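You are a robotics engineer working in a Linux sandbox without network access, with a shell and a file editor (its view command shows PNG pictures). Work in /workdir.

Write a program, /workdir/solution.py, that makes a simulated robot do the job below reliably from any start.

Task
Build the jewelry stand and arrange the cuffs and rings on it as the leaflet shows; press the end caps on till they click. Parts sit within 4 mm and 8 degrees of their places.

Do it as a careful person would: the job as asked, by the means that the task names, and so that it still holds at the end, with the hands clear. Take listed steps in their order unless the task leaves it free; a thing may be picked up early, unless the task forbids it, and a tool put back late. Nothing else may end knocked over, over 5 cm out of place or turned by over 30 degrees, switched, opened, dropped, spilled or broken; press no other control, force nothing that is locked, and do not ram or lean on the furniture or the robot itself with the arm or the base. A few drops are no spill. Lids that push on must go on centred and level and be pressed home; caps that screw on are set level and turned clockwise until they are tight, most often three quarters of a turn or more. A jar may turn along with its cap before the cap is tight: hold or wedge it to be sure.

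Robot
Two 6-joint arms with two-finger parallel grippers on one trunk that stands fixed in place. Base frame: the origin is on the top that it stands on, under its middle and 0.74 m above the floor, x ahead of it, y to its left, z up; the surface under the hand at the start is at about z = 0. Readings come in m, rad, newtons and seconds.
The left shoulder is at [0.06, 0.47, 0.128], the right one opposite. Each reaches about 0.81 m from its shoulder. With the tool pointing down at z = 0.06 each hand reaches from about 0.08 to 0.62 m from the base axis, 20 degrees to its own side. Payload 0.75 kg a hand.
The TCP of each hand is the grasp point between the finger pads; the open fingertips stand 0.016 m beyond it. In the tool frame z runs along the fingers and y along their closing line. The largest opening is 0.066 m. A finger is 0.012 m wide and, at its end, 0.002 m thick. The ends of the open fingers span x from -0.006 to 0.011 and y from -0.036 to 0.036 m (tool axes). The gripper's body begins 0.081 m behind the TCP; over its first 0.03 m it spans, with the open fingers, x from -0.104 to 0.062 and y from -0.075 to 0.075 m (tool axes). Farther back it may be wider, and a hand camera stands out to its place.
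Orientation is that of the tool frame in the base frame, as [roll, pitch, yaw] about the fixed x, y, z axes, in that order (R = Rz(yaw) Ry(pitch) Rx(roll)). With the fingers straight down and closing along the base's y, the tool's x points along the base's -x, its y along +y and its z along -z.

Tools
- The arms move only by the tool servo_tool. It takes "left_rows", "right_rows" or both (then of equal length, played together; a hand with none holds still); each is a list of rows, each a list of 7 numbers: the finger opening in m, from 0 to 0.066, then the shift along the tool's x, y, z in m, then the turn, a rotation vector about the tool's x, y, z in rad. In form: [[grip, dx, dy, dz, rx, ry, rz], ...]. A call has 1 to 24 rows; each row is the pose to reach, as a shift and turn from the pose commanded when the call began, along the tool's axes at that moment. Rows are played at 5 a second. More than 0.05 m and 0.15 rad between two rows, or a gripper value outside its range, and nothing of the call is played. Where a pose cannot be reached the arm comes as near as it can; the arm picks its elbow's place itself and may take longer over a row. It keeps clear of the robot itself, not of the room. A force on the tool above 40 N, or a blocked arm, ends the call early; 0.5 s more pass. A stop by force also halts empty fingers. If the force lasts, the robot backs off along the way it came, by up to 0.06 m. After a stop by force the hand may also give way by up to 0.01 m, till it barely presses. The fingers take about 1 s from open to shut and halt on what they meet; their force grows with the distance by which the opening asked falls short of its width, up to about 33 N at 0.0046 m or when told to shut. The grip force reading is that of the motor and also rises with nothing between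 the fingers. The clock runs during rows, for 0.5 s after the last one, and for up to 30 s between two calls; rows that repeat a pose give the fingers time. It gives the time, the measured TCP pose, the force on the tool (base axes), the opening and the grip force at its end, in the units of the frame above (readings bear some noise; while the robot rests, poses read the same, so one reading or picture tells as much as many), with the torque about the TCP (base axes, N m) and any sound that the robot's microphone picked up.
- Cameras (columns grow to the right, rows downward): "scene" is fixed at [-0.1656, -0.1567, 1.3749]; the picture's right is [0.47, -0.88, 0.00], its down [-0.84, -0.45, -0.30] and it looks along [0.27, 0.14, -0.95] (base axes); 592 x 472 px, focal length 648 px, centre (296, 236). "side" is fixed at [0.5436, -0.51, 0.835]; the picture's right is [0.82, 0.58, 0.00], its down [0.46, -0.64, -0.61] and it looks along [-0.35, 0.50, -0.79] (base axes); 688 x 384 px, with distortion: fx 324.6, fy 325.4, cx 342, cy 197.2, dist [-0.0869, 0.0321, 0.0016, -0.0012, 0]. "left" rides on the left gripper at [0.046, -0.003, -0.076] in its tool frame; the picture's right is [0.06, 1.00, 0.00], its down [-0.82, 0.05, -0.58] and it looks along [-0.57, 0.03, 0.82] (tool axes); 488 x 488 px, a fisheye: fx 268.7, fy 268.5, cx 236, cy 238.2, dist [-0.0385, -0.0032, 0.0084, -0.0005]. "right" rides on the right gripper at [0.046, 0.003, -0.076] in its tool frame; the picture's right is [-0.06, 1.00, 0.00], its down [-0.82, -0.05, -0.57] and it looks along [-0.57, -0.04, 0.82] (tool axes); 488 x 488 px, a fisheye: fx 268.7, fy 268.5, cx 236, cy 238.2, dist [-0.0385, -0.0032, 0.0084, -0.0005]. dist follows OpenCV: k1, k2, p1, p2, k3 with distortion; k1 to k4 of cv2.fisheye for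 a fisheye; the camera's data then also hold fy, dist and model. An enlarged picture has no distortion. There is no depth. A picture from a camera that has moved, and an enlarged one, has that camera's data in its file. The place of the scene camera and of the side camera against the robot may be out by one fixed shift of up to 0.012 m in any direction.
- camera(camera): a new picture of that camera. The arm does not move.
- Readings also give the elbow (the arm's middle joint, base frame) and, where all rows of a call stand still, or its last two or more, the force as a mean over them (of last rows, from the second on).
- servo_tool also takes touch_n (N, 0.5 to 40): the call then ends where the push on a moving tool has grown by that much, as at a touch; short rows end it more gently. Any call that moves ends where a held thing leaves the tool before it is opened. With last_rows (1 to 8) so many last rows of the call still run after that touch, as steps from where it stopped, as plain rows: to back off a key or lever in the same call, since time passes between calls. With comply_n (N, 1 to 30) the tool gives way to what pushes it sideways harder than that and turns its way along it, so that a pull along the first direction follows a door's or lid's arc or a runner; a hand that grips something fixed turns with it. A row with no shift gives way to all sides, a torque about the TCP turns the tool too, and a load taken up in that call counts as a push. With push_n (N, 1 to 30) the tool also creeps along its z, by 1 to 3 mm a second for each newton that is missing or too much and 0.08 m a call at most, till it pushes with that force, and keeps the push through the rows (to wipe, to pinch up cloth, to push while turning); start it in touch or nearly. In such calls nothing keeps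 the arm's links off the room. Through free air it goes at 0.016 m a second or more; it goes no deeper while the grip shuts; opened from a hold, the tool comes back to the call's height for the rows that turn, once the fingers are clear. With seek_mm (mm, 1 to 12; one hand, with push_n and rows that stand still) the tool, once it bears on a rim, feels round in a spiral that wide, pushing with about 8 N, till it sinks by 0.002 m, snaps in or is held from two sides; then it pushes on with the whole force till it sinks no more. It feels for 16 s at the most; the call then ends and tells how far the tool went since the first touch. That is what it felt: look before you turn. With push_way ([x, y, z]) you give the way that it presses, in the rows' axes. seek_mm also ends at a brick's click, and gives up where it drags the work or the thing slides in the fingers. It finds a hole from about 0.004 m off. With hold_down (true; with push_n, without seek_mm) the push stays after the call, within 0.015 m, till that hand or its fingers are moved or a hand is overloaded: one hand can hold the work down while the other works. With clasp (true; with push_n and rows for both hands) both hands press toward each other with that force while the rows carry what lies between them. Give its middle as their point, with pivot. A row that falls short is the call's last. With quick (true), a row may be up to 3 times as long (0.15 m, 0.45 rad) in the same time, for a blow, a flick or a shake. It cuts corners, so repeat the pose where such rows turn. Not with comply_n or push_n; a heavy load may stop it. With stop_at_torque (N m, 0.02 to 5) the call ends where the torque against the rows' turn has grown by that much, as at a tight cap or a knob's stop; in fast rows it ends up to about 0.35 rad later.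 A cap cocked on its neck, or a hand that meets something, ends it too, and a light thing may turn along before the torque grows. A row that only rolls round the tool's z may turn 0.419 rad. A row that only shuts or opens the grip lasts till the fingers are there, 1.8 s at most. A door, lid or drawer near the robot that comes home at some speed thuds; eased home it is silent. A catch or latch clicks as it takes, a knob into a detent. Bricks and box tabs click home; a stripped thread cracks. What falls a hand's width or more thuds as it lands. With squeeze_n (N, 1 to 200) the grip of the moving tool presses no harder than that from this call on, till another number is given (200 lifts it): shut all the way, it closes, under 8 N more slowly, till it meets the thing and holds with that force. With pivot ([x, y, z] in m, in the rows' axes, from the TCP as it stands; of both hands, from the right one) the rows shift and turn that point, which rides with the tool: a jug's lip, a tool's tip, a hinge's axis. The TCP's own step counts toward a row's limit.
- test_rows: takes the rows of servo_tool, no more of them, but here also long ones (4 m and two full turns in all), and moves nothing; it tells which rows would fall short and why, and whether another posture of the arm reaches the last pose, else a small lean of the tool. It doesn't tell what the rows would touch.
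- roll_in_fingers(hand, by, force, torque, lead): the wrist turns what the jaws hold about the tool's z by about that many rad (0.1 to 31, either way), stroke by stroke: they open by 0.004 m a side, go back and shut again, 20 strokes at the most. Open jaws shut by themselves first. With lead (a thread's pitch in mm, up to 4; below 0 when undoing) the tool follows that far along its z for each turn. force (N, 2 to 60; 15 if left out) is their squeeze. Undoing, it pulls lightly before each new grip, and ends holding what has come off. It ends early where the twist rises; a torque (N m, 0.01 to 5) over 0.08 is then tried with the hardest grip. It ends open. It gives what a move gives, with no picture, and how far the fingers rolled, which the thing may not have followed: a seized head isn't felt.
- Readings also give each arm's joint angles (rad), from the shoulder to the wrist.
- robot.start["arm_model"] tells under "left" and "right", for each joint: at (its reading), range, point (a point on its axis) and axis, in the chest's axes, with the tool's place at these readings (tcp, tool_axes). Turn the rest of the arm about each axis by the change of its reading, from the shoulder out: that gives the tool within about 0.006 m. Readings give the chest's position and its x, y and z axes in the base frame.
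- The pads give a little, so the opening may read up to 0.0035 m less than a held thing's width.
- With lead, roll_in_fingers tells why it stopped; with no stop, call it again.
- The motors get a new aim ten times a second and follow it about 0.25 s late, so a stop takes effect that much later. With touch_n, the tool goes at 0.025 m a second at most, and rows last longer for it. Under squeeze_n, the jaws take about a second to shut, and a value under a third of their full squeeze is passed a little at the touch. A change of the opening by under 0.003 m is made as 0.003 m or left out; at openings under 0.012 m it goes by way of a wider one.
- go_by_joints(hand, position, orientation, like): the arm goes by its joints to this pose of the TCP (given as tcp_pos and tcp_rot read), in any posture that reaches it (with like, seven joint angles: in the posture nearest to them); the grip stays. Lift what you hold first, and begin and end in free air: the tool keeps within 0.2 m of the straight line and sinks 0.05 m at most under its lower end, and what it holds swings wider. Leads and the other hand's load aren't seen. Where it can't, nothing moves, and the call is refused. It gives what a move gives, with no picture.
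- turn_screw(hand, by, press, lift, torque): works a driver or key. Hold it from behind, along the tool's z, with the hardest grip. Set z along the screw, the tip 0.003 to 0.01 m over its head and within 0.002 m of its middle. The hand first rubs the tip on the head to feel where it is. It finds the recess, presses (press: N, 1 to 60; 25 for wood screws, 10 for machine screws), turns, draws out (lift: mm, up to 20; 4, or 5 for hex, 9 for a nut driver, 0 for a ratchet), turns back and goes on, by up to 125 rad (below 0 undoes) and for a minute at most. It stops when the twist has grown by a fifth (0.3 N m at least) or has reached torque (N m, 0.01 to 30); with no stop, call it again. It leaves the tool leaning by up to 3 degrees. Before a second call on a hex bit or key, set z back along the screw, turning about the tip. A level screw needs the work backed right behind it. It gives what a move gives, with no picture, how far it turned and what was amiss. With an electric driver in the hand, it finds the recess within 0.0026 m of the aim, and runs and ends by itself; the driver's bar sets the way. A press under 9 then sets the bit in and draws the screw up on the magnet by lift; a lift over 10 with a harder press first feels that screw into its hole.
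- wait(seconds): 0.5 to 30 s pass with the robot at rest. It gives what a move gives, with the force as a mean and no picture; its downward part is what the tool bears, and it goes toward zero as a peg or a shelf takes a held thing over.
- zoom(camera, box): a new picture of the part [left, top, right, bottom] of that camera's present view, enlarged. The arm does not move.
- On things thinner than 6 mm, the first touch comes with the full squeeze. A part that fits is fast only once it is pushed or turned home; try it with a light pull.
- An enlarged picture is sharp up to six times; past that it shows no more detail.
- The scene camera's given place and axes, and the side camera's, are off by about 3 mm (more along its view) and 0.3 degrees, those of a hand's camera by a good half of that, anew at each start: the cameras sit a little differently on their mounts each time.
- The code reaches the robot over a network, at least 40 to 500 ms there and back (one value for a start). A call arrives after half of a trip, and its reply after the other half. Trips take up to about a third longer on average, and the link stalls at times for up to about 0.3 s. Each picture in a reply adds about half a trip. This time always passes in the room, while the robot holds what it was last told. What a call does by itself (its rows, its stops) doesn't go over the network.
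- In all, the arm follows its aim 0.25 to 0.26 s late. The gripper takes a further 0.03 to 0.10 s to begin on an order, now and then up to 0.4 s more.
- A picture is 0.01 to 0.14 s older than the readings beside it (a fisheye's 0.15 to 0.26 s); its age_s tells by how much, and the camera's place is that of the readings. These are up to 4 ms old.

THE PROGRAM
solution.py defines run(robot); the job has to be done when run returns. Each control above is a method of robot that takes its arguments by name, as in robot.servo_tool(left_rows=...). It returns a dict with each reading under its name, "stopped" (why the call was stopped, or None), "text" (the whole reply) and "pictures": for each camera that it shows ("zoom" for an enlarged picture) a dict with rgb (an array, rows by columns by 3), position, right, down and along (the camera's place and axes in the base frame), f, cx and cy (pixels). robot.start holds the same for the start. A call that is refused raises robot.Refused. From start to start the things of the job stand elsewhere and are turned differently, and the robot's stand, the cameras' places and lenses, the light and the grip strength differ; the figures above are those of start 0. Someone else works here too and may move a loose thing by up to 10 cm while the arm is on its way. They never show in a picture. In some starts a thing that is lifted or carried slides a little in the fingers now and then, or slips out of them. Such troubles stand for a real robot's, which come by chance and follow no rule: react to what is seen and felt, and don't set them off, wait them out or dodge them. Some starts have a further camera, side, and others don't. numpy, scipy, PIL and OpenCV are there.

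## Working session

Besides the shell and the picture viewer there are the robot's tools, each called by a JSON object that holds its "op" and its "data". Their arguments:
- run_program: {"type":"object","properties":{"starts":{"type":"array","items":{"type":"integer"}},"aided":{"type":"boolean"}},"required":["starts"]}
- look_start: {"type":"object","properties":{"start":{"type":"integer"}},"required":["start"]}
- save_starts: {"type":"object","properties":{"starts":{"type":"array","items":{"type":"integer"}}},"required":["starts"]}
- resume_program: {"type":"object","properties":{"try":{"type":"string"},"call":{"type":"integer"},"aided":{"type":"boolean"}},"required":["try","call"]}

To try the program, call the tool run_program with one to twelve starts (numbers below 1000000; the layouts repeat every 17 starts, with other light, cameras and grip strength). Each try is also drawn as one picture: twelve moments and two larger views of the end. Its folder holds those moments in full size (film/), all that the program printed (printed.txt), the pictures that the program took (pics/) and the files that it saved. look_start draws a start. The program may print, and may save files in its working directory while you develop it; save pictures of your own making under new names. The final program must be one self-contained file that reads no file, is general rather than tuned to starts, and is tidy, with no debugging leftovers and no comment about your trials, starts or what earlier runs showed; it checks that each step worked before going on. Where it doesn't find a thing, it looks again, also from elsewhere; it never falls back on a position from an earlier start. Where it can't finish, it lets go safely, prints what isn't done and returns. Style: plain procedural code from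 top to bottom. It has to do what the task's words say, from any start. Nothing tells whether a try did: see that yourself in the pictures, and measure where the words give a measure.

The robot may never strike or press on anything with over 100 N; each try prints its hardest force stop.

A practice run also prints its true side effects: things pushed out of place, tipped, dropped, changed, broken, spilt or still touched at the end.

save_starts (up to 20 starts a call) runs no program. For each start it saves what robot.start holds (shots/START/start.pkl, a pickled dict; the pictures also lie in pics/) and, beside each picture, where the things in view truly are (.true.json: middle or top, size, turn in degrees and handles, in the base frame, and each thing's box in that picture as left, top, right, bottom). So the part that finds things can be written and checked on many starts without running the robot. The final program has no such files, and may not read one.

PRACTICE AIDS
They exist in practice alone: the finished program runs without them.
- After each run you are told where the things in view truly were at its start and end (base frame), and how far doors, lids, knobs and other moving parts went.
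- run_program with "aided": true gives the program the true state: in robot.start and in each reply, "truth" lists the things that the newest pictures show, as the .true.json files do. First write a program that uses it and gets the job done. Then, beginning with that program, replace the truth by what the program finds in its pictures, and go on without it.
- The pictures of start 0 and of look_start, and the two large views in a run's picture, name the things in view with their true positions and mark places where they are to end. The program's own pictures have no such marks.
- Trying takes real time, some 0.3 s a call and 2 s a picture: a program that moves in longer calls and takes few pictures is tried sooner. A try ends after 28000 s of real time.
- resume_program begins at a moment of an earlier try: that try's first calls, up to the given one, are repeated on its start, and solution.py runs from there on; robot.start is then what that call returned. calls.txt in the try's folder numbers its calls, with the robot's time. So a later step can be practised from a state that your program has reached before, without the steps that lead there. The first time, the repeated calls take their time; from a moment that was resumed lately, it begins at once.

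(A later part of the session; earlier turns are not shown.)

```bash
cd /workdir && cat src/d_arm.py src/e_plan.py
```

```text
# --------------------------------------------------------------------------------------- the arms

class Setback(Exception):
    """A step went wrong in a way that calls for a new look and a new try."""


SHOULDERS = dict(left=at(60, 470, 128), right=at(60, -470, 128))
TRUNK = [solid(0, 0, 15, (50, 15)), solid(-40, 0, 300, (28, 300), rot(1, -8 * DEG)),
         solid(60, 470, 60, (105, 60)), solid(60, -470, 60, (105, 60))]
READING_SIGNS = dict(left=np.array([-1, 1, 1, -1, 1, -1]), right=np.ones(6))
UPPER_ARM, FOREARM, HAND = np.array([0.05955, 0, 0.3]), 0.3, 0.1997
LOWEST, HIGHEST = np.array([-3.0, -1.7, 0.42, -3.0, 0.14, -3.0]), np.array([3.0, 1.19, 3.05, 3.0, 2.17, 3.0])
WIDE_OPEN = 66 * MM

# How a joint trails its command: by a sag and, against its way, by a band of friction. Both are
# given at no load (rad) and for each N m. STILL is the least change that a reading shows for sure.
SAG = np.array([(0, -2.5, 0, 0, 2, 0), (0, -2.1, -3.2, -8, -8, 0)]) * 1e-3
BAND = np.array([(5.5, 4, 9, 2, 4, 5), (0, 1.1, 0, 0, 0, 0)]) * 1e-3
STILL = np.array([0.7, 0.7, 0.9, 2, 1.5, 3]) * 1e-3
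STIFFNESS = np.array([43, 265, 227, 10, 37, 10])

# What parts the true tool from the one that is read: the shoulder's pose, the joints' zeros, their
# give under load, and a rest that holds only near one posture.
USUAL_LOAD = np.array([0, 6, 3.5, 0, 0, 0])
REST = spread(0.9, 0.2)
ERRORS = np.diag(np.r_[np.array([9, 9, 3, 5, 5, 8, 15, 15, 40, 45, 45, 45, 0.1, 2, 15, 20, 20, 10]) ** 2 * 1e-6,
                       np.diag(REST)])

# The hand in the tool's frame: the finger on the +y side when shut, and the body.
FINGER_SLICES = [lattice((back, front, 3 + (z < -5)), (inner, outer, 2), (z, z, 1))
                 for z, back, front, inner, outer in (
                     (15.35, -1.5, 8.2, 0, 2.3), (11, -3, 9, 0.4, 4.3), (5, -5.1, 10.2, 1, 7.2),
                     (-3, -7.9, 11.8, 1.8, 10.9), (-13, -11.4, 13.7, 2.8, 15.6), (-25, -15.5, 16.1, 4, 21.3),
                     (-40, -20.2, 19.6, 5.5, 26.2), (-60, -25, 26, 7.5, 27), (-75, -21, 21, 7.5, 30))]
FINGER = np.concatenate(FINGER_SLICES[:-1])
FINGER_EDGES = [[(-2.2, 0.2, 13.45), (-19.8, 5.1, -35.3)], [(-0.1, 0, 15.35), (6.7, 0, 15.35)],
                [(8.5, 2.9, 13.85), (14.35, 15.15, -14.85)]]
BODY = np.r_[lattice((-22, 22, 3), (-75, 75, 9), (-111, -78, 2)), lattice((35, 62, 2), (-14, 14, 3), (-100, -66, 2)),
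             lattice((-104, -45, 4), (-24, 24, 3), (-150, -81, 3)), lattice((-32, 32, 2), (-35, 35, 3), (-200, -130, 3))]
BALL = np.r_[np.eye(3), -np.eye(3)]
TIPS, TIP_CORNER = np.array([(3.3, 0, 15.35), (7.4, 0, 15.35)]) * MM


def chain(q):
    """The joints' axes, a point on each, and the tool's pose, in the shoulder's frame."""
    R, axes = np.eye(3), []
    for joint, axis in enumerate((2, 1, 1, 2, 1, 2)):
        R = R @ rot(axis, q[..., joint])
        axes.append(R[..., axis])
        if joint == 1:
            elbow = R @ UPPER_ARM
    wrist = elbow + FOREARM * axes[3]
    points = np.stack([0 * elbow, 0 * elbow, elbow, wrist, wrist, wrist], -2)
    return np.stack(axes, -2), points, pose(wrist + HAND * axes[5], R)


def arm_angles(outward, upward):
    """Shoulder and elbow angles that put the wrist at this place; NaN where it is out of reach."""
    length, offset = norm(UPPER_ARM), np.arctan2(UPPER_ARM[0], UPPER_ARM[2])
    cosine = (outward ** 2 + upward ** 2 - length ** 2 - FOREARM ** 2) / (2 * length * FOREARM)
    bend = np.arccos(np.where(np.abs(cosine) < 1, cosine, np.nan))
    lean = np.arctan2(outward, upward) - np.arctan2(FOREARM * np.sin(bend), length + FOREARM * np.cos(bend))
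    return lean - offset, bend + offset


def inverse(T):
    """Joint angles for a tool pose in the shoulder's frame."""
    wrist = T[..., :3, 3] - HAND * T[..., :3, 2]
    waist = np.arctan2(wrist[..., 1], wrist[..., 0])
    shoulder, elbow = arm_angles(np.hypot(wrist[..., 0], wrist[..., 1]), wrist[..., 2])
    R = np.swapaxes(rot(2, waist) @ rot(1, shoulder + elbow), -1, -2) @ T[..., :3, :3]
    return np.stack([waist, shoulder, elbow, np.arctan2(R[..., 1, 2], R[..., 0, 2]),
                     np.arccos(np.clip(R[..., 2, 2], -1, 1)), np.arctan2(R[..., 2, 1], -R[..., 2, 0])], -1)


def loads(q):
    """The torques of the arm's own weight."""
    axes, points, T = chain(q)
    elbow, wrist = points[..., 2, :], points[..., 3, :]
    masses = (0.8, elbow / 2, 2), (0.7, (elbow + wrist) / 2, 3), (0.8, wrist + T[..., :3, :3] @ [-0.01, 0, 0.08], 6)
    return sum(dot(axes, np.cross(centre[..., None, :] - points, -9.81 * mass * Z)) * (np.arange(6) < joints)
               for mass, centre, joints in masses)


def true_tool(arm, q=None, errors=None):
    """Where the tool truly is at a reading of the joints."""
    q, e = arm["q"] if q is None else q, arm["errors"] if errors is None else errors
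    q = q + e[..., 6:12] + e[..., 12:18] * (loads(q) - USUAL_LOAD)
    return moved(moved(arm["shoulder"], e[..., :6]) @ chain(q)[2], e[..., 18:])


def joints_for(arm, T):
    """The reading of the joints at which the tool truly is at T."""
    e = arm["errors"]
    q = inverse(inv(moved(arm["shoulder"], e[:6])) @ moved(T, -e[18:])) - e[6:12]
    return q - e[12:18] * (loads(q) - USUAL_LOAD)


def fingers(opening):
    finger = FINGER + Y * opening / 2
    return finger, finger * [1, -1, 1]


def links(arm, q):
    """Points round the top of the upper arm and the forearm."""
    q = q + arm["errors"][6:12]
    points = chain(q)[1]
    line = points[..., 2:3, :] + np.linspace(0, 1, 5)[:, None] * (points[..., 3:4, :] - points[..., 2:3, :])
    corner = rot(2, q[..., 0]) @ rot(1, q[..., 1]) @ (UPPER_ARM * Z)
    around = np.concatenate([corner[..., None, :], line], -2)[..., None, :] + 42 * MM * BALL
    return apply(moved(arm["shoulder"], arm["errors"][:6]), around.reshape(q.shape[:-1] + (6 * len(BALL), 3)))


def note(arm, reply):
    """Keeps the readings of a reply."""
    hand = arm["hand"]
    T = pose(reply[hand + "_tcp_pos"], Rotation.from_euler("xyz", reply[hand + "_tcp_rot"]).as_matrix())
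    arm.update(q=inverse(inv(SHOULDERS[hand]) @ T), opening=reply[hand + "_opening"],
               force=norm(reply[hand + "_contact_force"]))
    arm["clicked"] = arm.get("clicked") or any(sound in reply["text"] for sound in ("snap", "click"))
    return reply


def go_by_joints(arm, q):
    """Moves freely to a command of the joints; after it, the commanded pose is known for sure."""
    T = SHOULDERS[arm["hand"]] @ chain(q)[2]
    note(arm, arm["robot"].go_by_joints(hand=arm["hand"], position=T[:3, 3].tolist(),
                                        orientation=Rotation.from_matrix(T[:3, :3]).as_euler("xyz").tolist(),
                                        like=np.insert(q * READING_SIGNS[arm["hand"]], 2, 0).tolist()))
    arm.update(command=q, adrift=False)


def in_rows(corners, shift, turn):
    """Joint angles along a path of corners, so close that the tool keeps to these steps."""
    rows = []
    for a, b in zip(corners[:-1], corners[1:]):
        T = chain(np.linspace(a, b, 5))[2]
        turns = Rotation.from_matrix(T[1:, :3, :3] @ np.swapaxes(T[:-1, :3, :3], 1, 2)).magnitude()
        count = 4 * max(norm(np.diff(T[:, :3, 3], axis=0), axis=1).max() / shift, turns.max() / turn)
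        rows += list(np.linspace(a, b, int(count) + 2)[1:])
    return np.array(rows)


def play(arm, commands):
    """Sends joint commands as rows."""
    commands = in_rows([arm["command"], *commands], 46 * MM, 0.14)
    for batch in np.array_split(commands, 1 + (len(commands) - 1) // 24):
        steps = inv(chain(arm["command"])[2]) @ chain(batch)[2]
        rows = np.c_[np.full(len(batch), arm["grip"]), steps[:, :3, 3], Rotation.from_matrix(steps[:, :3, :3]).as_rotvec()]
        reply = note(arm, arm["robot"].servo_tool(**{arm["hand"] + "_rows": rows.tolist()}))
        arm["command"] = batch[-1]
        if reply["stopped"]:
            arm.update(command=arm["q"], adrift=True)
            raise Setback(f"the {arm['hand']} arm was stopped: {reply['stopped']}")


def set_grip(arm, opening):
    arm["grip"] = float(np.clip(opening, 0, WIDE_OPEN))
    play(arm, [arm["command"]] * 2)


def at_rest(arm, q):
    """The command that holds the joints at q, in the middle of their bands of friction."""
    return q + SAG[0] + SAG[1] * loads(q) + arm["sag"]


def friction(arm, q):
    return (BAND[0] + BAND[1] * np.abs(loads(q))) * arm["band"]


def drive(arm, path, learn=True):
    """Runs through readings of the joints, one a row, and leads each joint by its sag and friction."""
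    if not ((path > LOWEST - 0.03) & (path < HIGHEST + 0.03)).all():
        raise Setback("a pose is out of reach")
    ways = np.clip((path - np.r_[[arm["q"]] * 3, path][:-3]) / STILL, -1, 1)
    leading = at_rest(arm, path) + ways * friction(arm, path)
    play(arm, [*leading, leading[-1], at_rest(arm, path[-1])])
    miss = path[-1] - arm["q"]
    if learn and np.abs(miss).max() > 0.03:
        arm["adrift"] = True
    elif learn:
        arm["sag"] = arm["sag"] + 0.35 * miss
        arm["band"] = np.clip(arm["band"] + 0.2 * miss * ways[-1] / friction(arm, path[-1]), 0.4, 2.5)


def glide(arm, T, learn=True):
    """Moves the tool in a straight line, and eases off at the end."""
    now = true_tool(arm)
    step = step_to(now, T)
    count = int(max(norm(step[:3]) / (9 * MM), norm(step[3:]) / 0.05)) + 1
    path = joints_for(arm, moved(now, np.sin(np.linspace(0, np.pi / 2, count + 1))[1:, None] * step))
    drive(arm, arm["q"] + (path - arm["q"] + np.pi) % (2 * np.pi) - np.pi, learn)


def align(arm, T, focus, across, upward):
    """Brings the tool to T, till a point that rides with it is within these distances of its place."""
    for _ in range(7):
        miss = apply(true_tool(arm), focus) - apply(T, focus)
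        if norm(miss[:2]) < across and abs(miss[2]) < upward and norm(step_to(true_tool(arm), T)[3:]) < DEG:
            break
        glide(arm, T)
        if arm["force"] > 13 and norm(step_to(true_tool(arm), T)[:3]) > 3 * MM:
            raise Setback(f"the {arm['hand']} hand has met something")


# --------------------------------------------------------------------------------------- planning

HOVER, MARGIN = 22 * MM, 9 * MM


def obstacles_of(cell, but=None):
    return cell["fixed"] + [obstacle for part in cell["parts"] if part is not but and part["pose"] is not None
                            for obstacle in hull(part)]


def gaps(arm, q, T, opening, obstacles, load=np.zeros((0, 3))):
    """Least distances of postures from each obstacle; they count for less the farther from the tips."""
    hand = np.concatenate([*fingers(opening), BODY, load])
    points = np.concatenate([apply(T, hand), links(arm, q)], -2)
    scales = np.r_[1 + np.maximum(TIPS[2] - hand[:, 2], 0) / (70 * MM), np.full(points.shape[-2] - len(hand), 4)]
    squares, result = dot(points, points), []
    for obstacle in obstacles:
        centre, distances = obstacle[0][:3, 3], np.full(points.shape[:-1], np.inf)
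        near = squares - 2 * points @ centre + centre @ centre < (norm(obstacle[1]) + 50 * MM) ** 2
        distances[near] = distance(obstacle, points[near])
        result.append((distances / scales).min(-1))
    return np.stack(result, -1)


def strain(q):
    """Cost of a posture: it grows near the joints' limits and as the arm stretches."""
    room = np.nan_to_num(np.minimum(q - LOWEST, HIGHEST - q))
    cost = ((np.array([0.1, 0.1, 0.3, 0.1, 0.2, 0.15]) / np.maximum(room, 1e-6)) ** 2).sum(-1) + 0.1 * q[..., 3] ** 2
    return np.where(room.min(-1) > 0.08, cost, np.inf)


def lifted(q, height, pull=0.0):
    """The posture q with the tool at least at this height over the table, and drawn in by pull."""
    _, points, T = chain(q)
    upward = points[3, 2] + max(0, height - T[2, 3] - SHOULDERS["left"][2, 3])
    outward = min(norm(points[3, :2]) - pull, np.sqrt(max(0.58, norm(points[3])) ** 2 - upward ** 2))
    shoulder, elbow = arm_angles(outward, upward)
    return np.r_[q[0], shoulder, elbow, q[3], np.clip(q[4] + q[1] + q[2] - shoulder - elbow, 0.25, 2.1), q[5]]


def travel(arm, goal):
    """Goes to a posture by the shortest route that keeps well clear of everything."""
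    if arm["adrift"]:
        arm["sag"] = np.zeros(6)
        go_by_joints(arm, at_rest(arm, arm["q"]))
    part = arm["held"]
    load = apply(part["in hand"], part["shape"]["skin"]) if part else np.zeros((0, 3))
    obstacles, routes = [solid(0, 0, 0, (900, 900, 50))] + obstacles_of(arm["cell"], part), []
    usual = [[(height, 0), (height, pull), (height, 0)]
             for height in (0.0, 0.12, 0.16, 0.2, 0.25, 0.32) for pull in (0, 0.07, 0.16)]
    for count, (first, middle, last) in enumerate([*usual, *RANDOM.uniform((0, -0.12), (0.32, 0.1), (250, 3, 2))]):
        a, b = lifted(arm["q"], *first), lifted(goal, *last)
        corners = np.array([arm["q"], a, lifted((a + b) / 2, *middle), b, goal])
        if ((corners > LOWEST - 0.03) & (corners < HIGHEST + 0.03)).all():
            path = np.r_[corners[:1], in_rows(corners, 26 * MM, 0.11)]
            gap = gaps(arm, path, true_tool(arm, path), arm["opening"], obstacles, load)
            if (gap >= np.minimum(gap[0], 0.5 * MM) - 1e-6)[:, 1:].all():
                routes.append((len(path) + (np.maximum(24 * MM - gap, 0) ** 2).sum() / (7 * MM) ** 2, path))
        if count >= len(usual) and len(routes) > 5:
            break
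    if not routes:
        raise Setback("no free route")
    path = min(routes, key=lambda route: route[0])[1]
    end = len(path) - 1
    times = np.unique(np.clip(np.r_[0.3, np.arange(0.8, end - 1), end - 0.9, end - 0.4, end - 0.1, end], 0.1, end))
    drive(arm, np.stack([np.interp(times, np.arange(end + 1), joint) for joint in path.T], 1))


def parking(arm):
    return inverse(pose((0.22, 0, 0.2), DOWN))


def park(arm):
    if np.abs(arm["q"] - parking(arm)).max() > 0.1:
        travel(arm, parking(arm))


def make_way(arm):
    for other in arm["cell"]["arms"]:
        if other is not arm:
            park(other)


def grasps_of(kind):
    """The ways to hold a kind of part: the tool's poses in the part's frame, the widths, and the costs."""
    grasps = []
    for axis, width, height, depths in kind["holds"]:
        for rank, depth in enumerate(depths):
            for pitch in np.arange(-180, 180, 10) * DEG:
                for half in HALF_TURN:
                    R = rot(2, np.pi / 2 * (axis == "x")) @ rot(1, pitch) @ DOWN @ half
                    grasps.append((pose(Z * height * MM - R @ (TIPS - Z * depth * MM), R), width * MM, 0.8 * rank))
    return [np.array(column) for column in zip(*grasps)]


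def clearing_height(part, T, tools):
    """How far tools must rise till their tips are above the part at T."""
    top = apply(T, part["shape"]["points"])[:, 2].max()
    return top + 5 * MM - (tools[..., 2, :3] @ TIPS + tools[..., 2, 3]) + 5 * MM * np.abs(tools[..., 2, 0])


def grasp_costs(arm, part, T, entry, wanted=True):
    """For each wanted grasp of the part at T: the cost of coming down to it, and the best tool pose."""
    poses, widths, _ = part["grasps"]
    tools = T @ pose(R=part["same"]) @ poses[:, None]
    tilts = np.arccos(np.clip(-tools[..., 2, 2], -1, 1))
    index = np.nonzero(np.reshape(wanted, (-1, 1)) & (tilts < 63 * DEG) & (np.abs(tools[..., 2, 1]) < 0.65))
    costs = np.full(tilts.shape, np.inf)
    if len(index[0]):
        heights = np.maximum(clearing_height(part, T, tools[index]), entry + 4 * MM) + HOVER
        stops = raised(tools[index][:, None], heights[:, None] * [0, 0.15, 0.4, 1])
        q = joints_for(arm, stops.reshape(-1, 4, 4)).reshape(-1, 4, 6)
        cost = (strain(q[:, 0]) + strain(q[:, 3])) / 2 + (tilts[index] / (40 * DEG)) ** 2 + 9 * tools[index][:, 2, 1] ** 2
        cost[np.abs(q[:, 0] - q[:, 3]).max(1) > 1] = np.inf
        obstacles = obstacles_of(arm["cell"], part) + hull(part, T)
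        for width in np.unique(widths):
            rows = np.flatnonzero((cost < 12) & (widths[index[0]] == width))
            for batch in np.array_split(rows, 1 + len(rows) // 200):
                gap = gaps(arm, q[batch], stops[batch], min(width + MARGIN, WIDE_OPEN), obstacles).min(1)
                cost[batch] += np.where(gap > 0.5 * MM, (1.6 * MM / gap) ** 2, np.inf).sum(-1)
        costs[index] = np.where(cost < 12, cost, np.inf)
    return costs.min(1), tools[np.arange(len(tools)), costs.argmin(1)]


def best_move(arm, part, taking, target):
    """The cheapest way for an arm to bring a part to a target, given the costs of taking it."""
    putting = grasp_costs(arm, part, target["pose"], target["entry"], np.isfinite(taking[0]))
    costs = taking[0] + putting[0] + part["grasps"][2]
    best = costs.argmin()
    return dict(cost=costs[best], arm=arm, part=part, target=target, take=taking[1][best], put=putting[1][best],
                width=part["grasps"][1][best])


def move_as_held(arm, targets):
    """The cheapest way to bring the held part to one of some targets, as it now sits in the fingers."""
    part = arm["held"]
    held = dict(part, grasps=(inv(part["in hand"])[None], np.array([arm["opening"]]), np.zeros(1)))
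    moves = [best_move(arm, held, (np.zeros(1), np.zeros((1, 4, 4))), target) for target in targets]
    return dict(min(moves, key=lambda move: move["cost"]), part=part)


def free_spots(cell, part):
    """Level places with room for the part, those that both arms reach best first."""
    spots = apply(cell["base"], lattice((130, 300, 18), (-250, 250, 51), (0, 0, 1)))
    spots[:, 2] = ground_height(spots) + 8 * MM
    walls = [(T, size * [1, 1, 20]) for T, size in GROUND] + obstacles_of(cell, part)[len(GROUND) + 1:]
    room = np.min([np.abs(distance(wall, spots)) for wall in walls], 0) - part["shape"]["radius"]
    costs = norm((spots - cell["base"][:3, 3] - [0.2, 0, 0])[:, :2], axis=1) + 4 * np.maximum(35 * MM - room, 0)
    chosen = []
    for spot in spots[np.argsort(costs)]:
        if len(chosen) < 3 and spot[2] < 20 * MM and all(norm(spot - other) > 60 * MM for other in chosen):
            chosen.append(spot)
    return chosen


def resting_places(cell, part):
    """Targets on the table where the part can be put down, in all the ways that it can lie."""
    for spot in free_spots(cell, part):
        for R, turn, _ in sorted(part["lies"], key=lambda lie: -lie[0][2, 2]):
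            for heading in np.arange(0, turn, 45) * DEG:
                T = set_down(part["shape"], pose(spot, rot(2, heading) @ R), ground_height(spot))
                yield dict(pose=T, entry=0.0, parents=[], seat=False)


def takings_of(cell, parts):
    """For each part and each arm, the costs of all the ways to take the part."""
    return [(arm, part, grasp_costs(arm, part, part["pose"], 0)) for part in parts for arm in cell["arms"]]


def plan(cell, parts, seat):
    """The next move toward a seat: straight there if that is easy, else to a place where it gets easier."""
    takings = takings_of(cell, parts)
    best = min((best_move(*taking, seat) for taking in takings), key=lambda move: move["cost"])
    if best["cost"] > 10:
        _, part, _ = min(takings, key=lambda taking: taking[2][0].min())
        takings = [taking for taking in takings if taking[1] is part]
        puttings = [(arm, part, grasp_costs(arm, part, seat["pose"], seat["entry"])) for arm in cell["arms"]]
        for target in resting_places(cell, part):
            move = min((best_move(*taking, target) for taking in takings), key=lambda move: move["cost"])
            if move["cost"] + 5 < best["cost"]:
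                onward = min(best_move(*putting, target)["cost"] for putting in puttings)
                move["cost"] += 2 + min(onward, 40 - 10 * nearest_alike(part, target["pose"], seat["pose"])[2, 2])
                best = min(best, move, key=lambda move: move["cost"])
            if best["cost"] < 13:
                break
    return best if np.isfinite(best["cost"]) else clearing_move(cell, part)


def clearing_move(cell, part):
    """A move that takes a close neighbour of a part away to a free spot, if there is one."""
    def gap_to(other):
        return min(distance(obstacle, apply(part["pose"], part["shape"]["skin"])).min() for obstacle in hull(other))

    others = [other for other in cell["parts"] if other is not part and other["pose"] is not None and not other["seat"]]
    for other in sorted((other for other in others if gap_to(other) < 50 * MM), key=gap_to):
        takings = takings_of(cell, [other])
        for target in resting_places(cell, other):
            move = min((best_move(*taking, target) for taking in takings), key=lambda move: move["cost"])
            if np.isfinite(move["cost"]):
                return move
    return None


def vantages(arm, point, ahead, aside=0.05):
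    """Postures that have a point this far ahead of the hand and in its camera's sight, all round the tool's axis."""
    outward = np.arctan2(*(point - arm["shoulder"][:3, 3])[1::-1])
    R = rot(2, outward) @ rot(1, -np.array([5, 20, 35])[:, None] * DEG) @ ROUND[::2] @ DOWN
    T = pose(point - R @ [-aside, 0, ahead], R).reshape(-1, 4, 4)
    q = joints_for(arm, T)
    q, T = q[strain(q) < 2], T[strain(q) < 2]
    q = q[gaps(arm, q, T, WIDE_OPEN, obstacles_of(arm["cell"])).min(1) > 20 * MM]
    return q[np.argsort(q[:, 5])]
```

```bash
cd /workdir && cat src/f_look.py; cat src/z_debug.py
```

```text
# ---------------------------------------------------------------------------------------- looking

def keep_to_work_area(cell, view):
    """Leaves out what a view shows beyond the free part of the table, and the arms."""
    pixels = np.indices(view["free"][::8, ::8].shape).transpose(1, 2, 0)[..., ::-1] * 8 + 4
    places = onto_level(view, pixels, 15 * MM)
    x, y, _ = np.moveaxis(apply(inv(cell["base"]), places), -1, 0)
    inside = (x > -0.06) & (places[..., 0] < 0.23) & (np.abs(y) < 0.58) & (np.hypot(x, y) > 0.05)
    inside &= np.hypot(x - 0.06, np.abs(y) - 0.47) > 0.125
    inside &= unhidden(places.reshape(-1, 3), view["T"][:3, 3], SCREENS[-1:]).reshape(inside.shape)
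    rows, columns = view["free"].shape
    view["free"] &= np.kron(inside, np.ones((8, 8), bool))[:rows, :columns]
    if view["fisheye"] is None:
        for arm in cell["arms"]:
            cover(view, view["free"], links(arm, arm["q"]))
            cover(view, view["free"], apply(true_tool(arm), np.r_[BODY, FINGER]))


def place_robot(cell, base):
    """Notes where the robot stands, and with that all the obstacles that stay where they are."""
    cell["base"] = base
    for arm in cell["arms"]:
        arm["shoulder"] = base @ SHOULDERS[arm["hand"]]
    cell["fixed"] = [solid(0, 0, -100, (900, 900, 100)), *GROUND, (LEAFLET, np.array([12, 215, 175]) * MM), *WALLS]
    cell["fixed"] += [(base @ T, size) for T, size in TRUNK]


def locate_plate(cell):
    """Finds the plate in the scene camera's picture; that gives the places of camera and robot."""
    picture = cell["robot"].camera(camera="scene")["pictures"]["scene"]
    view = make_view(picture, camera_pose(picture))
    maps, points = edge_maps(np.sqrt(view["rgb"] + 10)), FIXTURE["points"][::3]
    trials = []
    for yaw in (0, -4, 4, -8, 8):
        shifts = lattice((230, 470, 81), (-150, 150, 101), (0, 0, 1))
        T = at(350, 0, 0, yaw)
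        bins, _ = edge_bins(view, apply(T, points), FIXTURE["along"][::3] @ T[:3, :3].T)
        pixels = project(view, points @ T[:3, :3].T + shifts[:, None])
        scores = sum(sample(maps[k], pixels[:, bins == k]).sum(1) for k in np.unique(bins))
        trials.append(fit(view, FIXTURE, pose(shifts[scores.argmax()], T[:3, :3]), spread((5, 5, 9), (0.4, 0.4, 2))))
    best = max(trials, key=lambda trial: trial["support"])
    if best["support"] < 0.3:
        raise Setback("the plate isn't in sight")
    T = best["pose"]
    cell["scene"] = inv(T) @ view["T"]
    place_robot(cell, inv(pose(T[:3, 3] * [1, 1, 0], rot(2, np.arctan2(T[1, 0], T[0, 0])))))


def scene_view(cell):
    """A sharp view of the work area from the scene camera."""
    robot = cell["robot"]
    whole = robot.camera(camera="scene")["pictures"]["scene"]
    view = make_view(whole, cell["scene"])
    keep_to_work_area(cell, view)
    box = np.array(cv2.boundingRect(view["free"]), float)
    size = np.array(view["free"].shape[::-1]) * 0.75 * MM / pixel_size(view, np.zeros(3))
    counts = np.ceil((box[2:] - size) / (0.92 * size)).astype(int) + 1
    zooms = []
    for left in np.linspace(box[0], box[0] + box[2] - size[0], counts[0]):
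        for top in np.linspace(box[1], box[1] + box[3] - size[1], counts[1]):
            if view["free"][int(top):int(top + size[1]), int(left):int(left + size[0])].mean() > 0.03:
                corners = [left, top, left + size[0], top + size[1]]
                zooms.append(robot.zoom(camera="scene", box=[float(c) for c in corners])["pictures"]["zoom"])
    view = stitch(whole, zooms, cell["scene"])
    result = fit(view, FIXTURE, np.eye(4), spread((1.5, 1.5, 4), 0.3), blockers_of(cell["parts"]))
    if result["support"] > 0.3:
        cell["scene"] = view["T"] = inv(result["pose"]) @ view["T"]
    keep_to_work_area(cell, view)
    return view


def forget(part):
    part.update(pose=None, seat=None)


def rule_out(part):
    """Forgets a part's pose, and notes that a find at this place came to nothing."""
    part["ruled out"].append(part["pose"][:3, 3])
    forget(part)


def survey(cell):
    """Parks the arms, checks each loose part in the scene camera's picture, and looks for the others."""
    for arm in cell["arms"]:
        park(arm)
    view, parts = scene_view(cell), cell["parts"]
    for part in [part for part in parts if part["pose"] is not None and not part["seat"]]:
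        result = refit(view, part, part["pose"], LYING, blockers_of(parts, part))
        if result["support"] + result["weakest"] < 0.7 and result["length"] > 2 * part["shape"]["radius"]:
            forget(part)
    search(view, parts, 0.22)
    cell["surveyed"] = True


def finger_edges(opening):
    return lines([[(x, side * (y + opening / 2 / MM), z) for x, y, z in path]
                  for path in FINGER_EDGES for side in (1, -1)], 2)


def hand_picture(arm):
    note(arm, arm["robot"].wait(seconds=0.5))
    return arm["robot"].camera(camera=arm["hand"])["pictures"][arm["hand"]]


def cover_hand(view, tool, opening):
    """Leaves out what the fingers and the gripper's body hide from the hand's camera."""
    for near, far in zip(FINGER_SLICES[:-1], FINGER_SLICES[1:]):
        for side in (1, -1):
            cover(view, view["free"], apply(tool, (np.r_[near, far] + Y * opening / 2) * [1, side, 1]), 5)
    for y in range(-75, 75, 10):
        cover(view, view["free"], apply(tool, lattice((-22, 24, 2), (y, y + 10, 2), (-81, -69, 2))), 5)


def calibrate_mount(arm):
    """Finds the camera's true place on the hand from the fingers in its picture."""
    covariance = spread(1.7, 0.25)
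    for opening in (WIDE_OPEN, 40 * MM, 18 * MM):
        set_grip(arm, opening)
        picture = hand_picture(arm)
        arm.setdefault("mount", inv(SHOULDERS[arm["hand"]] @ chain(arm["q"])[2]) @ camera_pose(picture))
        result = fit(make_view(picture, arm["mount"]), finger_edges(arm["opening"]), np.eye(4), covariance)
        if result["support"] > 0.5:
            arm["mount"], covariance = inv(result["pose"]) @ arm["mount"], result["covariance"] + spread(0.3, 0.03)
    arm["grip"] = WIDE_OPEN


def landmarks(view, centre, parts, blockers):
    """The visible edges of the fixture and of some parts, as one shape with its origin at centre."""
    eye = view["T"][:3, 3]
    edges = [outline(FIXTURE, np.eye(4), eye, blockers)]
    edges += [outline(part["shape"], part["pose"], eye, [other for other in blockers if other[1] is not part["pose"]])
              for part in parts if in_view(view, part["pose"][None, :3, 3])[0]]
    points, along, _ = (np.concatenate(column) for column in zip(*edges))
    near = norm(points - eye, axis=1) < 0.45
    return dict(points=points[near] - centre, along=along[near])


def look(arm, but=None):
    """Takes a picture with the hand's camera, and learns from the landmarks in it where the hand truly is."""
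    held, parts, picture = arm["held"], arm["cell"]["parts"], hand_picture(arm)
    keep = np.r_[np.ones(18), np.full(6, np.exp(-norm(arm["q"] - arm["last look"]) / 0.5))]
    errors = arm["errors"] * keep
    doubt = arm["doubt"] * np.outer(keep, keep) + ERRORS * (1 - keep ** 2) + 0.03 * ERRORS * (keep < 1)
    tool = true_tool(arm, errors=errors)
    H = np.array([step_to(tool, T) for T in true_tool(arm, errors=errors + 1e-5 * np.eye(24))]).T / 1e-5
    view = make_view(picture, tool @ arm["mount"])
    cover_hand(view, tool, arm["opening"])
    blockers = blockers_of(parts) + ([(held["shape"], tool @ held["in hand"])] if held else [])
    marks = landmarks(view, tool[:3, 3], [p for p in parts if p["pose"] is not None and p is not but], blockers)
    prior = H @ doubt @ H.T
    tries = 4 if np.trace(prior[3:, 3:]) > DEG ** 2 else 1
    result = max((fit(view, marks, pose(tool[:3, 3]), prior) for _ in range(tries)), key=lambda r: r["support"])
    view["located"] = result["support"] > 0.4 and result["length"] > 0.1
    if view["located"]:
        seen = pose(tool[:3, 3]) @ inv(result["pose"]) @ tool
        gain = doubt @ H.T @ inv(prior)
        errors = errors + gain @ step_to(tool, seen)
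        errors[18:] += step_to(true_tool(arm, errors=errors), seen)
        doubt = doubt - gain @ (prior - result["covariance"]) @ gain.T
        tool = seen
    arm.update({"errors": errors, "doubt": (doubt + doubt.T) / 2, "last look": arm["q"]})
    return dict(view, T=tool @ arm["mount"], tool=tool, doubt=carried(H @ doubt @ H.T, -tool[:3, 3]))


def look_along(arm, point, ray, ahead, aside):
    """Looks at a point with a line of sight as near to a ray as the arm allows; None if it can't."""
    postures = vantages(arm, point, ahead, aside)
    if not len(postures):
        return None
    rays = unit(point - (true_tool(arm, postures) @ arm["mount"])[:, :3, 3])
    arm["grip"] = WIDE_OPEN
    travel(arm, postures[(rays @ ray - 0.02 * strain(postures)).argmax()])
    return look(arm)


def close_up(arm, view, point):
    """An enlarged part, round a point, of the view that the hand's camera has now."""
    middle = np.clip(project(view, point), 80, np.array(view["free"].shape[::-1]) - 80)
    reply = arm["robot"].zoom(camera=arm["hand"], box=np.r_[middle - 80, middle + 80].tolist())
    near = dict(make_view(reply["pictures"]["zoom"], view["T"]), doubt=view["doubt"])
    slopes = (np.indices(near["free"].shape).transpose(1, 2, 0)[..., ::-1] - near["centre"]) / near["f"]
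    points = apply(view["T"], np.dstack([slopes, np.ones(near["free"].shape)]))
    near["free"] &= in_view(view, points)
    return near


def calibrate(arm):
    """Looks at the plate from several sides, and at the arm's own side of the table."""
    calibrate_mount(arm)
    side = np.sign(SHOULDERS[arm["hand"]][1, 3])
    located = 0
    for x, y, share in ((-40, 60, 0.5), (-20, 20, 0.1), (-60, 0, 0.9), (-130, 260, 0.5), (-40, 100, 0.3), (0, 60, 0.7)):
        postures = vantages(arm, np.array([x, side * y, 20]) * MM, 0.19)
        if len(postures) and located < 4:
            travel(arm, postures[int(share * len(postures))])
            located += look(arm)["located"]
    park(arm)
    if located < 2:
        raise Setback(f"the {arm['hand']} hand's camera doesn't find the plate")


def hunt(cell, is_found):
    """Looks for missing parts with the hands' cameras, all over the table, till is_found() says so."""
    for arm in cell["arms"]:
        side = np.sign(SHOULDERS[arm["hand"]][1, 3])
        for x, y in ((430, 330), (400, 140), (260, 300), (250, 80), (100, 220), (300, 480)):
            postures = vantages(arm, apply(cell["base"], np.array([x, side * y, 10]) * MM), 0.18)
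            if len(postures) and not is_found():
                travel(arm, postures[strain(postures).argmin()])
                view = look(arm)
                keep_to_work_area(cell, view)
                search(view, cell["parts"], 0.33)
        park(arm)


import time as _time, os as _os, pickle as _pickle, traceback as _tb
np.set_printoptions(precision=1,suppress=True,linewidth=220)
_S=dict(clock=0,truth=None,O=None,n=0,pic=0,ov=None,cell=None,f=None,t0=_time.time())
def _L(*a):
    _S['f'].write('%.0f '%_S['clock']+' '.join(str(x) for x in a)+'\n'); _S['f'].flush()
class _Spy:
    def __init__(s,r): s._r=r; s.Refused=r.Refused; s.start=r.start
    def __getattr__(s,n):
        f=getattr(s._r,n)
        def g(*a,**k):
            r=f(*a,**k); _S['clock']=r.get('clock',_S['clock']); _S['n']+=1; _S['r']=r
            if r.get('truth'): _S['truth']=r['truth']
            odd=[l for l in r['text'].split('\n') if l and not l.startswith(('clock','left_','right_','chest','left joints','right joints')) and n not in('camera','zoom')]
            if odd or r.get('stopped'): _L('   REPLY',_S['n'],r.get('stopped'),odd)
            return r
        return g
def _things(t): return t['things'] if isinstance(t,dict) else t
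def _err(part,T):
    if not _S['truth'] or _S['O'] is None or T is None: return ''
    c=apply(T,np.array([0,0,0.004*(part['kind']=='cuff')]))
    cand=[t for t in _things(_S['truth']) if part['kind'] in t['name'].replace('earring','').replace('ring cone','cone') and (part['kind'] not in('cuff','ring') or part['colour'] in t['name'])]
    if not cand: return 'no truth'
    t=min(cand,key=lambda t:norm(np.array(t['centre'])-_S['O']-c))
    return 'err%s tilt %.0f/%s'%((c-np.array(t['centre'])+_S['O'])*1e3,np.degrees(np.arccos(np.clip(T[2,2],-1,1))),t.get('tilt'))
def _p(T): return 'None' if T is None else '%s%s'%(T[:3,3]*1e3,Rotation.from_matrix(T[:3,:3]).as_euler('xyz',degrees=True).round())
def _wrap(name):
    def deco(w):
        f=globals()[name]; globals()[name]=lambda *a,**k:w(f,*a,**k)
    return deco
def _flush():
    if _S['ov'] is not None: cv2.imwrite('ov/%03d.jpg'%_S['ov'][2],_S['ov'][1][...,::-1],[cv2.IMWRITE_JPEG_QUALITY,88])
    _S['ov']=None
def _draw(view,shape,T,blockers,col):
    k=2 if view['fisheye'] is not None else 1
    if _S['ov'] is None or _S['ov'][0] is not view['rgb']:
        _flush(); im=(255*(view['rgb']/255)**0.7).astype(np.uint8); im[view['free']==0]//=2
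        _S['ov']=(view['rgb'],cv2.resize(im,None,fx=k,fy=k,interpolation=cv2.INTER_CUBIC),_S['n'])
    P=outline(shape,T,view['T'][:3,3],blockers)[0]
    for u in (project(view,P[in_view(view,P)])+0.5)*k-0.5 if len(P) else []:
        cv2.circle(_S['ov'][1],tuple(np.rint(u*16).astype(int).tolist()),10,col,-1,cv2.LINE_AA,4)
@_wrap('fit')
def _(f,view,shape,guess,cov,blockers=()):
    r=f(view,shape,guess,cov,blockers); _S['fit']=r; _S['fits']=_S.get('fits',[])[-9:]+[dict(r,_s=shape)]
    if view['fisheye'] is not None and not _S.get('searching'): _draw(view,shape,r['pose'],blockers,(0,255,0) if 'planes' in shape else (255,255,0))
    return r
@_wrap('search')
def _(f,view,parts,least):
    new=[p for p in parts if p['pose'] is None]; t=_time.process_time(); _S['searching']=1
    if view['fisheye'] is None and new: _pickle.dump(dict(rgb=view['rgb'].astype(np.uint8),T=view['T'],f=view['f'],centre=view['centre'],free=np.packbits(view['free']),known=[p['pose'] for p in parts],base=_S['cell']['base']),open('view%03d.pkl'%_S['n'],'wb'))
    f(view,parts,least); _S['searching']=0
    _L('search',_S['n'],'%.0fs'%(_time.process_time()-t))
    for p in new: _L('   found',p['name'],_p(p['pose']),'m%.2f'%p.get('merit',0),_err(p,p['pose']))
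    _draw(view,FIXTURE,np.eye(4),(),(255,255,0))
    for p in parts:
        if p['pose'] is not None: _draw(view,p['shape'],p['pose'],blockers_of(parts,p),(0,255,0))
    _flush()
@_wrap('set_up')
def _(f,robot):
    _S['cell']=f(robot); return _S['cell']
@_wrap('locate_plate')
def _(f,cell):
    f(cell); _L('plate',_p(inv(cell['base'])),_S['O'])
@_wrap('calibrate_mount')
def _(f,arm):
    f(arm); _L('mount',_p(arm['mount']),'%.2f'%_S['fit']['support'])
@_wrap('look')
def _(f,arm,but=None):
    v=f(arm,but); r=_S['fit']
    _pickle.dump(dict(png=cv2.imencode('.png',v['rgb'].astype(np.uint8))[1],free=np.packbits(v['free']),**{k:v[k] for k in('T','tool','f','centre','fisheye','doubt')},opening=arm['opening'],hand=arm['hand'],parts=[(p['name'],p['pose']) for p in arm['cell']['parts']],held=arm['held'] and (arm['held']['name'],arm['held']['in hand']),truth=_S['truth'],O=_S['O']),open('ov/%03d.pkl'%_S['n'],'wb'))
    _L('  look',_S['n'],arm['hand'][0],'sup %.2f len %.2f'%(r['support'],r['length']),'' if v['located'] else 'LOST','corr',step_to(pose(v['tool'][:3,3]),r['pose'])[3:]*1e3,(_S.get('pre',v['tool'])[:3,3]-v['tool'][:3,3])*1e3,'rest',arm['errors'][18:]*1e3); return v
@_wrap('play')
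def _(f,arm,c):
    r=f(arm,c)
    if 'shoulder' in arm: _S['pre']=true_tool(arm)
    return r
@_wrap('sight')
def _(f,arm,part):
    T=part['pose']; _S['fits']=[]; _S['g']=[]
    try: return f(arm,part)
    finally: _L('  sight',_S['n'],part['name'],' '.join('%.2f/%.2f'%(r['support'],r['weakest']) for r in _S['fits'] if r['length']<8*part['shape']['radius']*4 and 'planes' in r['_s']),'moved',step_to(T,part['pose'] if part['pose'] is not None else T)*np.r_[[1e3]*3,[57.3]*3],_p(part['pose']),_err(part,part['pose']))
@_wrap('is_reversed')
def _(f,view,part,blockers,margin):
    r=f(view,part,blockers,margin); _L('  flip',_S['n'],part['name'],'seated' if part['seat'] else 'side' if margin==1 else 'top','%.2f'%(_S['g'][-1]/_S['g'][-2]),r); return r
@_wrap('refit')
def _(f,*a):
    r=f(*a); _S['g']=_S.get('g',[])[-20:]+[r['gain']+1e-9]; return r
@_wrap('aim')
def _(f,arm,target,near,view):
    part=arm['held']; T=f(arm,target,near,view); k=len(target['parents'])
    _L('  aim',' '.join('%.2f'%r['support'] for r in _S['fits'][len(_S['fits'])-k:]),'goal',step_to(target['pose'],T@part['in hand'])[:3]*1e3,_err(part,true_tool(arm)@part['in hand'])); return T
@_wrap('sight_in_hand')
def _(f,arm,view,target):
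    part=arm['held']; H=part['in hand']
    try: f(arm,view,target)
    finally: _L('  inhand',_S['n'],' '.join('%.2f'%r['support'] for r in _S['fits'][-3:]),'slid',step_to(H,part['in hand'])*np.r_[[1e3]*3,[57.3]*3],_err(part,true_tool(arm)@part['in hand']))
@_wrap('glide')
def _(f,arm,T,learn=True):
    f(arm,T,learn); e=step_to(T,true_tool(arm))*1e3; _L('      glide',_S['n'],'z%.1f'%(T[2,3]*1e3),'miss',e,'F',np.array(_S['r'][arm['hand']+'_contact_force']),*(['sag',arm['sag']*1e3,'band',arm['band']] if learn else [_err(arm['held'],true_tool(arm)@arm['held']['in hand']) if arm['held'] else '']))
@_wrap('travel')
def _(f,arm,q):
    t=_S['clock']; a=arm['adrift']; f(arm,q); _L('    travel',_S['n'],arm['hand'][0],'%.0fs'%(_S['clock']-t),'q',(q*57.3).round(),'miss',(arm['q']-q)*1e3,'resync' if a else '')
@_wrap('lower')
def _(f,arm,T,entry,*a):
    h=f(arm,T,entry,*a); p=arm['held']; _L('  lower',_S['n'],'%.1f of %.0f'%(h*1e3,entry*1e3),*([_p(true_tool(arm)@p['in hand']),_err(p,true_tool(arm)@p['in hand'])] if p else [])); return h
@_wrap('set_grip')
def _(f,arm,o):
    f(arm,o); _L('    grip %.1f -> %.1f'%(o*1e3,arm['opening']*1e3),_S['r'][arm['hand']+'_grip_force'])
@_wrap('push_till_click')
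def _(f,arm):
    g=globals()['play']; T=true_tool(arm); Q=[]
    def p(arm,c):
        g(arm,c); Q.append('%.0f:%s'%(arm['force'],(apply(true_tool(arm),TIP_CORNER)-apply(T,TIP_CORNER))*1e3))
    globals()['play']=p
    try: f(arm)
    finally: globals()['play']=g
    _L('  pressed',arm['clicked'],arm['hand'],'%.0f'%np.degrees(np.arccos(-T[2,2])),apply(T,TIP_CORNER)*1e3,*Q[::3],*Q[-2:])
@_wrap('press_home')
def _(f,cell,seat):
    _L('PRESS',_S['n']); f(cell,seat); _L('  after press',_p(seat['part']['pose']),_err(seat['part'],seat['part']['pose']))
@_wrap('measure')
def _(f,view,part,slack,blockers):
    r=f(view,part,slack,blockers); _S.setdefault('m',[]).append((part,r)); return r
@_wrap('inspect')
def _(f,cell):
    _S['m']=[]; _dump(cell); f(cell)
    for s in cell['seats']:
        p=s['part']; _L('  inspect',s['name'],is_done(s),' '.join('%.2f/%.2f/%.0f'%(r['support'],r['weakest'],r['length']/p['shape']['radius']) for q,r in _S['m'] if q is p),*([step_to(s['pose'],p['pose'])[:3]*1e3,_err(p,p['pose'])] if p['pose'] is not None else []))
def _ix(l,x): return None if x is None else [i for i,y in enumerate(l) if y is x][0]
def _dump(cell):
    _pickle.dump(dict(base=cell['base'],scene=cell['scene'],surveyed=cell['surveyed'],O=_S['O'],n=_S['n'],arms=[{k:v for k,v in a.items() if k not in('robot','cell','held')} for a in cell['arms']],
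        parts=[(p['pose'],_ix(cell['seats'],p['seat']),p['ruled out'],p['fallen']) for p in cell['parts']],seats=[(_ix(cell['parts'],s['part']),s['clicked'],s['tries']) for s in cell['seats']]),open('ov/state%04d.pkl'%_S['n'],'wb'))
def _load(cell,d):
    place_robot(cell,d['base']); cell.update(scene=d['scene'],surveyed=d['surveyed']); _S['O']=d['O']; _S['n']=d['n']
    for a,b in zip(cell['arms'],d['arms']): a.update(b)
    for p,(T,s,r,*x) in zip(cell['parts'],d['parts']): p.update({'fallen':any(x),'pose':T,'seat':None if s is None else cell['seats'][s],'ruled out':r})
    for s,(p,c,t) in zip(cell['seats'],d['seats']): s.update(part=None if p is None else cell['parts'][p],clicked=c,tries=max(t-1,0))
@_wrap('work_on')
def _(f,cell,seat):
    _dump(cell)
    if _STOP and _ix(cell['seats'],seat)>=_STOP: raise _Stop()
    f(cell,seat)
@_wrap('get_bearings')
def _(f,cell):
    if _STATE: _load(cell,_pickle.loads(__import__('base64').b64decode(_STATE)))
    else: f(cell)
class _Stop(Exception): pass
_STOP=0; _STATE=None
@_wrap('plan')
def _(f,cell,parts,seat):
    t=_time.process_time(); m=f(cell,parts,seat)
    if not m: return m
    _L('PLAN',_S['n'],m['part']['name'],m['arm']['hand'],'cost %.1f'%m['cost'],'direct' if m['target'] is seat else 'VIA '+_p(m['target']['pose']),'w%.0f'%(m['width']*1e3),'tilts %.0f %.0f'%tuple(np.degrees(np.arccos(-m[k][2,2])) for k in('take','put')),'%.1fs'%(_time.process_time()-t)); return m
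@_wrap('leave')
def _(f,arm,t):
    p=arm['held']; f(arm,t); _L('PUT',p['name'],'seated' if p['seat'] else 'loose' if t['seat'] else 'aside',_p(p['pose']))
_init=Setback.__init__
def _sb(s,*a): _L('SETBACK',_S['n'],*a); _init(s,*a)
Setback.__init__=_sb
_real_run=run
def run(robot):
    _os.makedirs('ov',exist_ok=True); _S['f']=open('log.txt','w'); t=robot.start.get('truth')
    if t:
        _S['truth']=t; c=[x['centre'] for x in _things(t) if x['name']=='ring cone' and abs(x['centre'][2]-0.047)<0.002]
        for x,y in [(x,y) for x in (.375,.325) for y in (.06,.01,-.04)]:
            if any(abs(k[0]-x-.075)<.003 and min(abs(k[1]-y+.18),abs(k[1]-y+.235))<.002 for k in c): _S['O']=np.array([x,y,0])
    try: _real_run(_Spy(robot))
    except _Stop: pass
    except Exception as e: open('crash.txt','w').write(_tb.format_exc()); _L('CRASH',repr(e)); print('CRASH',repr(e))
    finally: _flush(); _L('END calls',_S['n'],'cpu %.0f real %.0f'%(_time.process_time(),_time.time()-_S['t0']))
_TEST=''
@_wrap('aim')
def _(f,arm,target,near,view):
    T=f(arm,target,near,view)
    return pose((0,0.006,0))@T if 'shift' in _TEST and target.get('name')=='black cuff' and not _S.get('shifted') else T
@_wrap('straighten')
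def _(f,cell,part,seat):
    _S['shifted']=1; _L('PLAN',_S['n'],'a','STR','-',part['name'],_p(part['pose'])); f(cell,part,seat)
@_wrap('hand_picture')
def _(f,arm):
    _S['whole']=f(arm); return _S['whole']
@_wrap('close_up')
def _(f,arm,view,point):
    n=_S['n']; v=f(arm,view,point); _pickle.dump(dict(zoom=_S['r']['pictures']['zoom']),open('ov/z%03d.pkl'%n,'wb')); return v
@_wrap('roll_evidence')
def _(f,*a):
    e=f(*a); _S['ev'].append(e); return e
@_wrap('measure_roll')
def _(f,cell,part,c):
    _S['ev']=[]; f(cell,part,c); e=sum(_S['ev'])+0*ROLLS
    _L('  roll',part['name'],len(_S['ev']),'%+.0f'%(ROLLS[(e-0.06*np.abs(ROLLS)/DEG).argmax()]/DEG),_err(part,part['pose']),(e-e.max())[::10].round().astype(int).tolist())
@_wrap('aim')
def _(f,arm,target,near,view):
    T=f(arm,target,near,view); p=arm['held']
    if 'roll' in _TEST and target.get('name')=='teal cuff' and not _S.get('shifted') and true_tool(arm)[2,3]-T[2,3]<0.012:
        return rolled(T@p['in hand'],14*DEG)@inv(p['in hand'])
    return T
@_wrap('let_go')
def _(f,arm):
    p=arm['held']; f(arm)
    if 'roll' in _TEST and p['name']=='teal cuff' and p['seat'] and not _S.get('shifted'): p['pose']=rolled(p['pose'],-14*DEG)
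```

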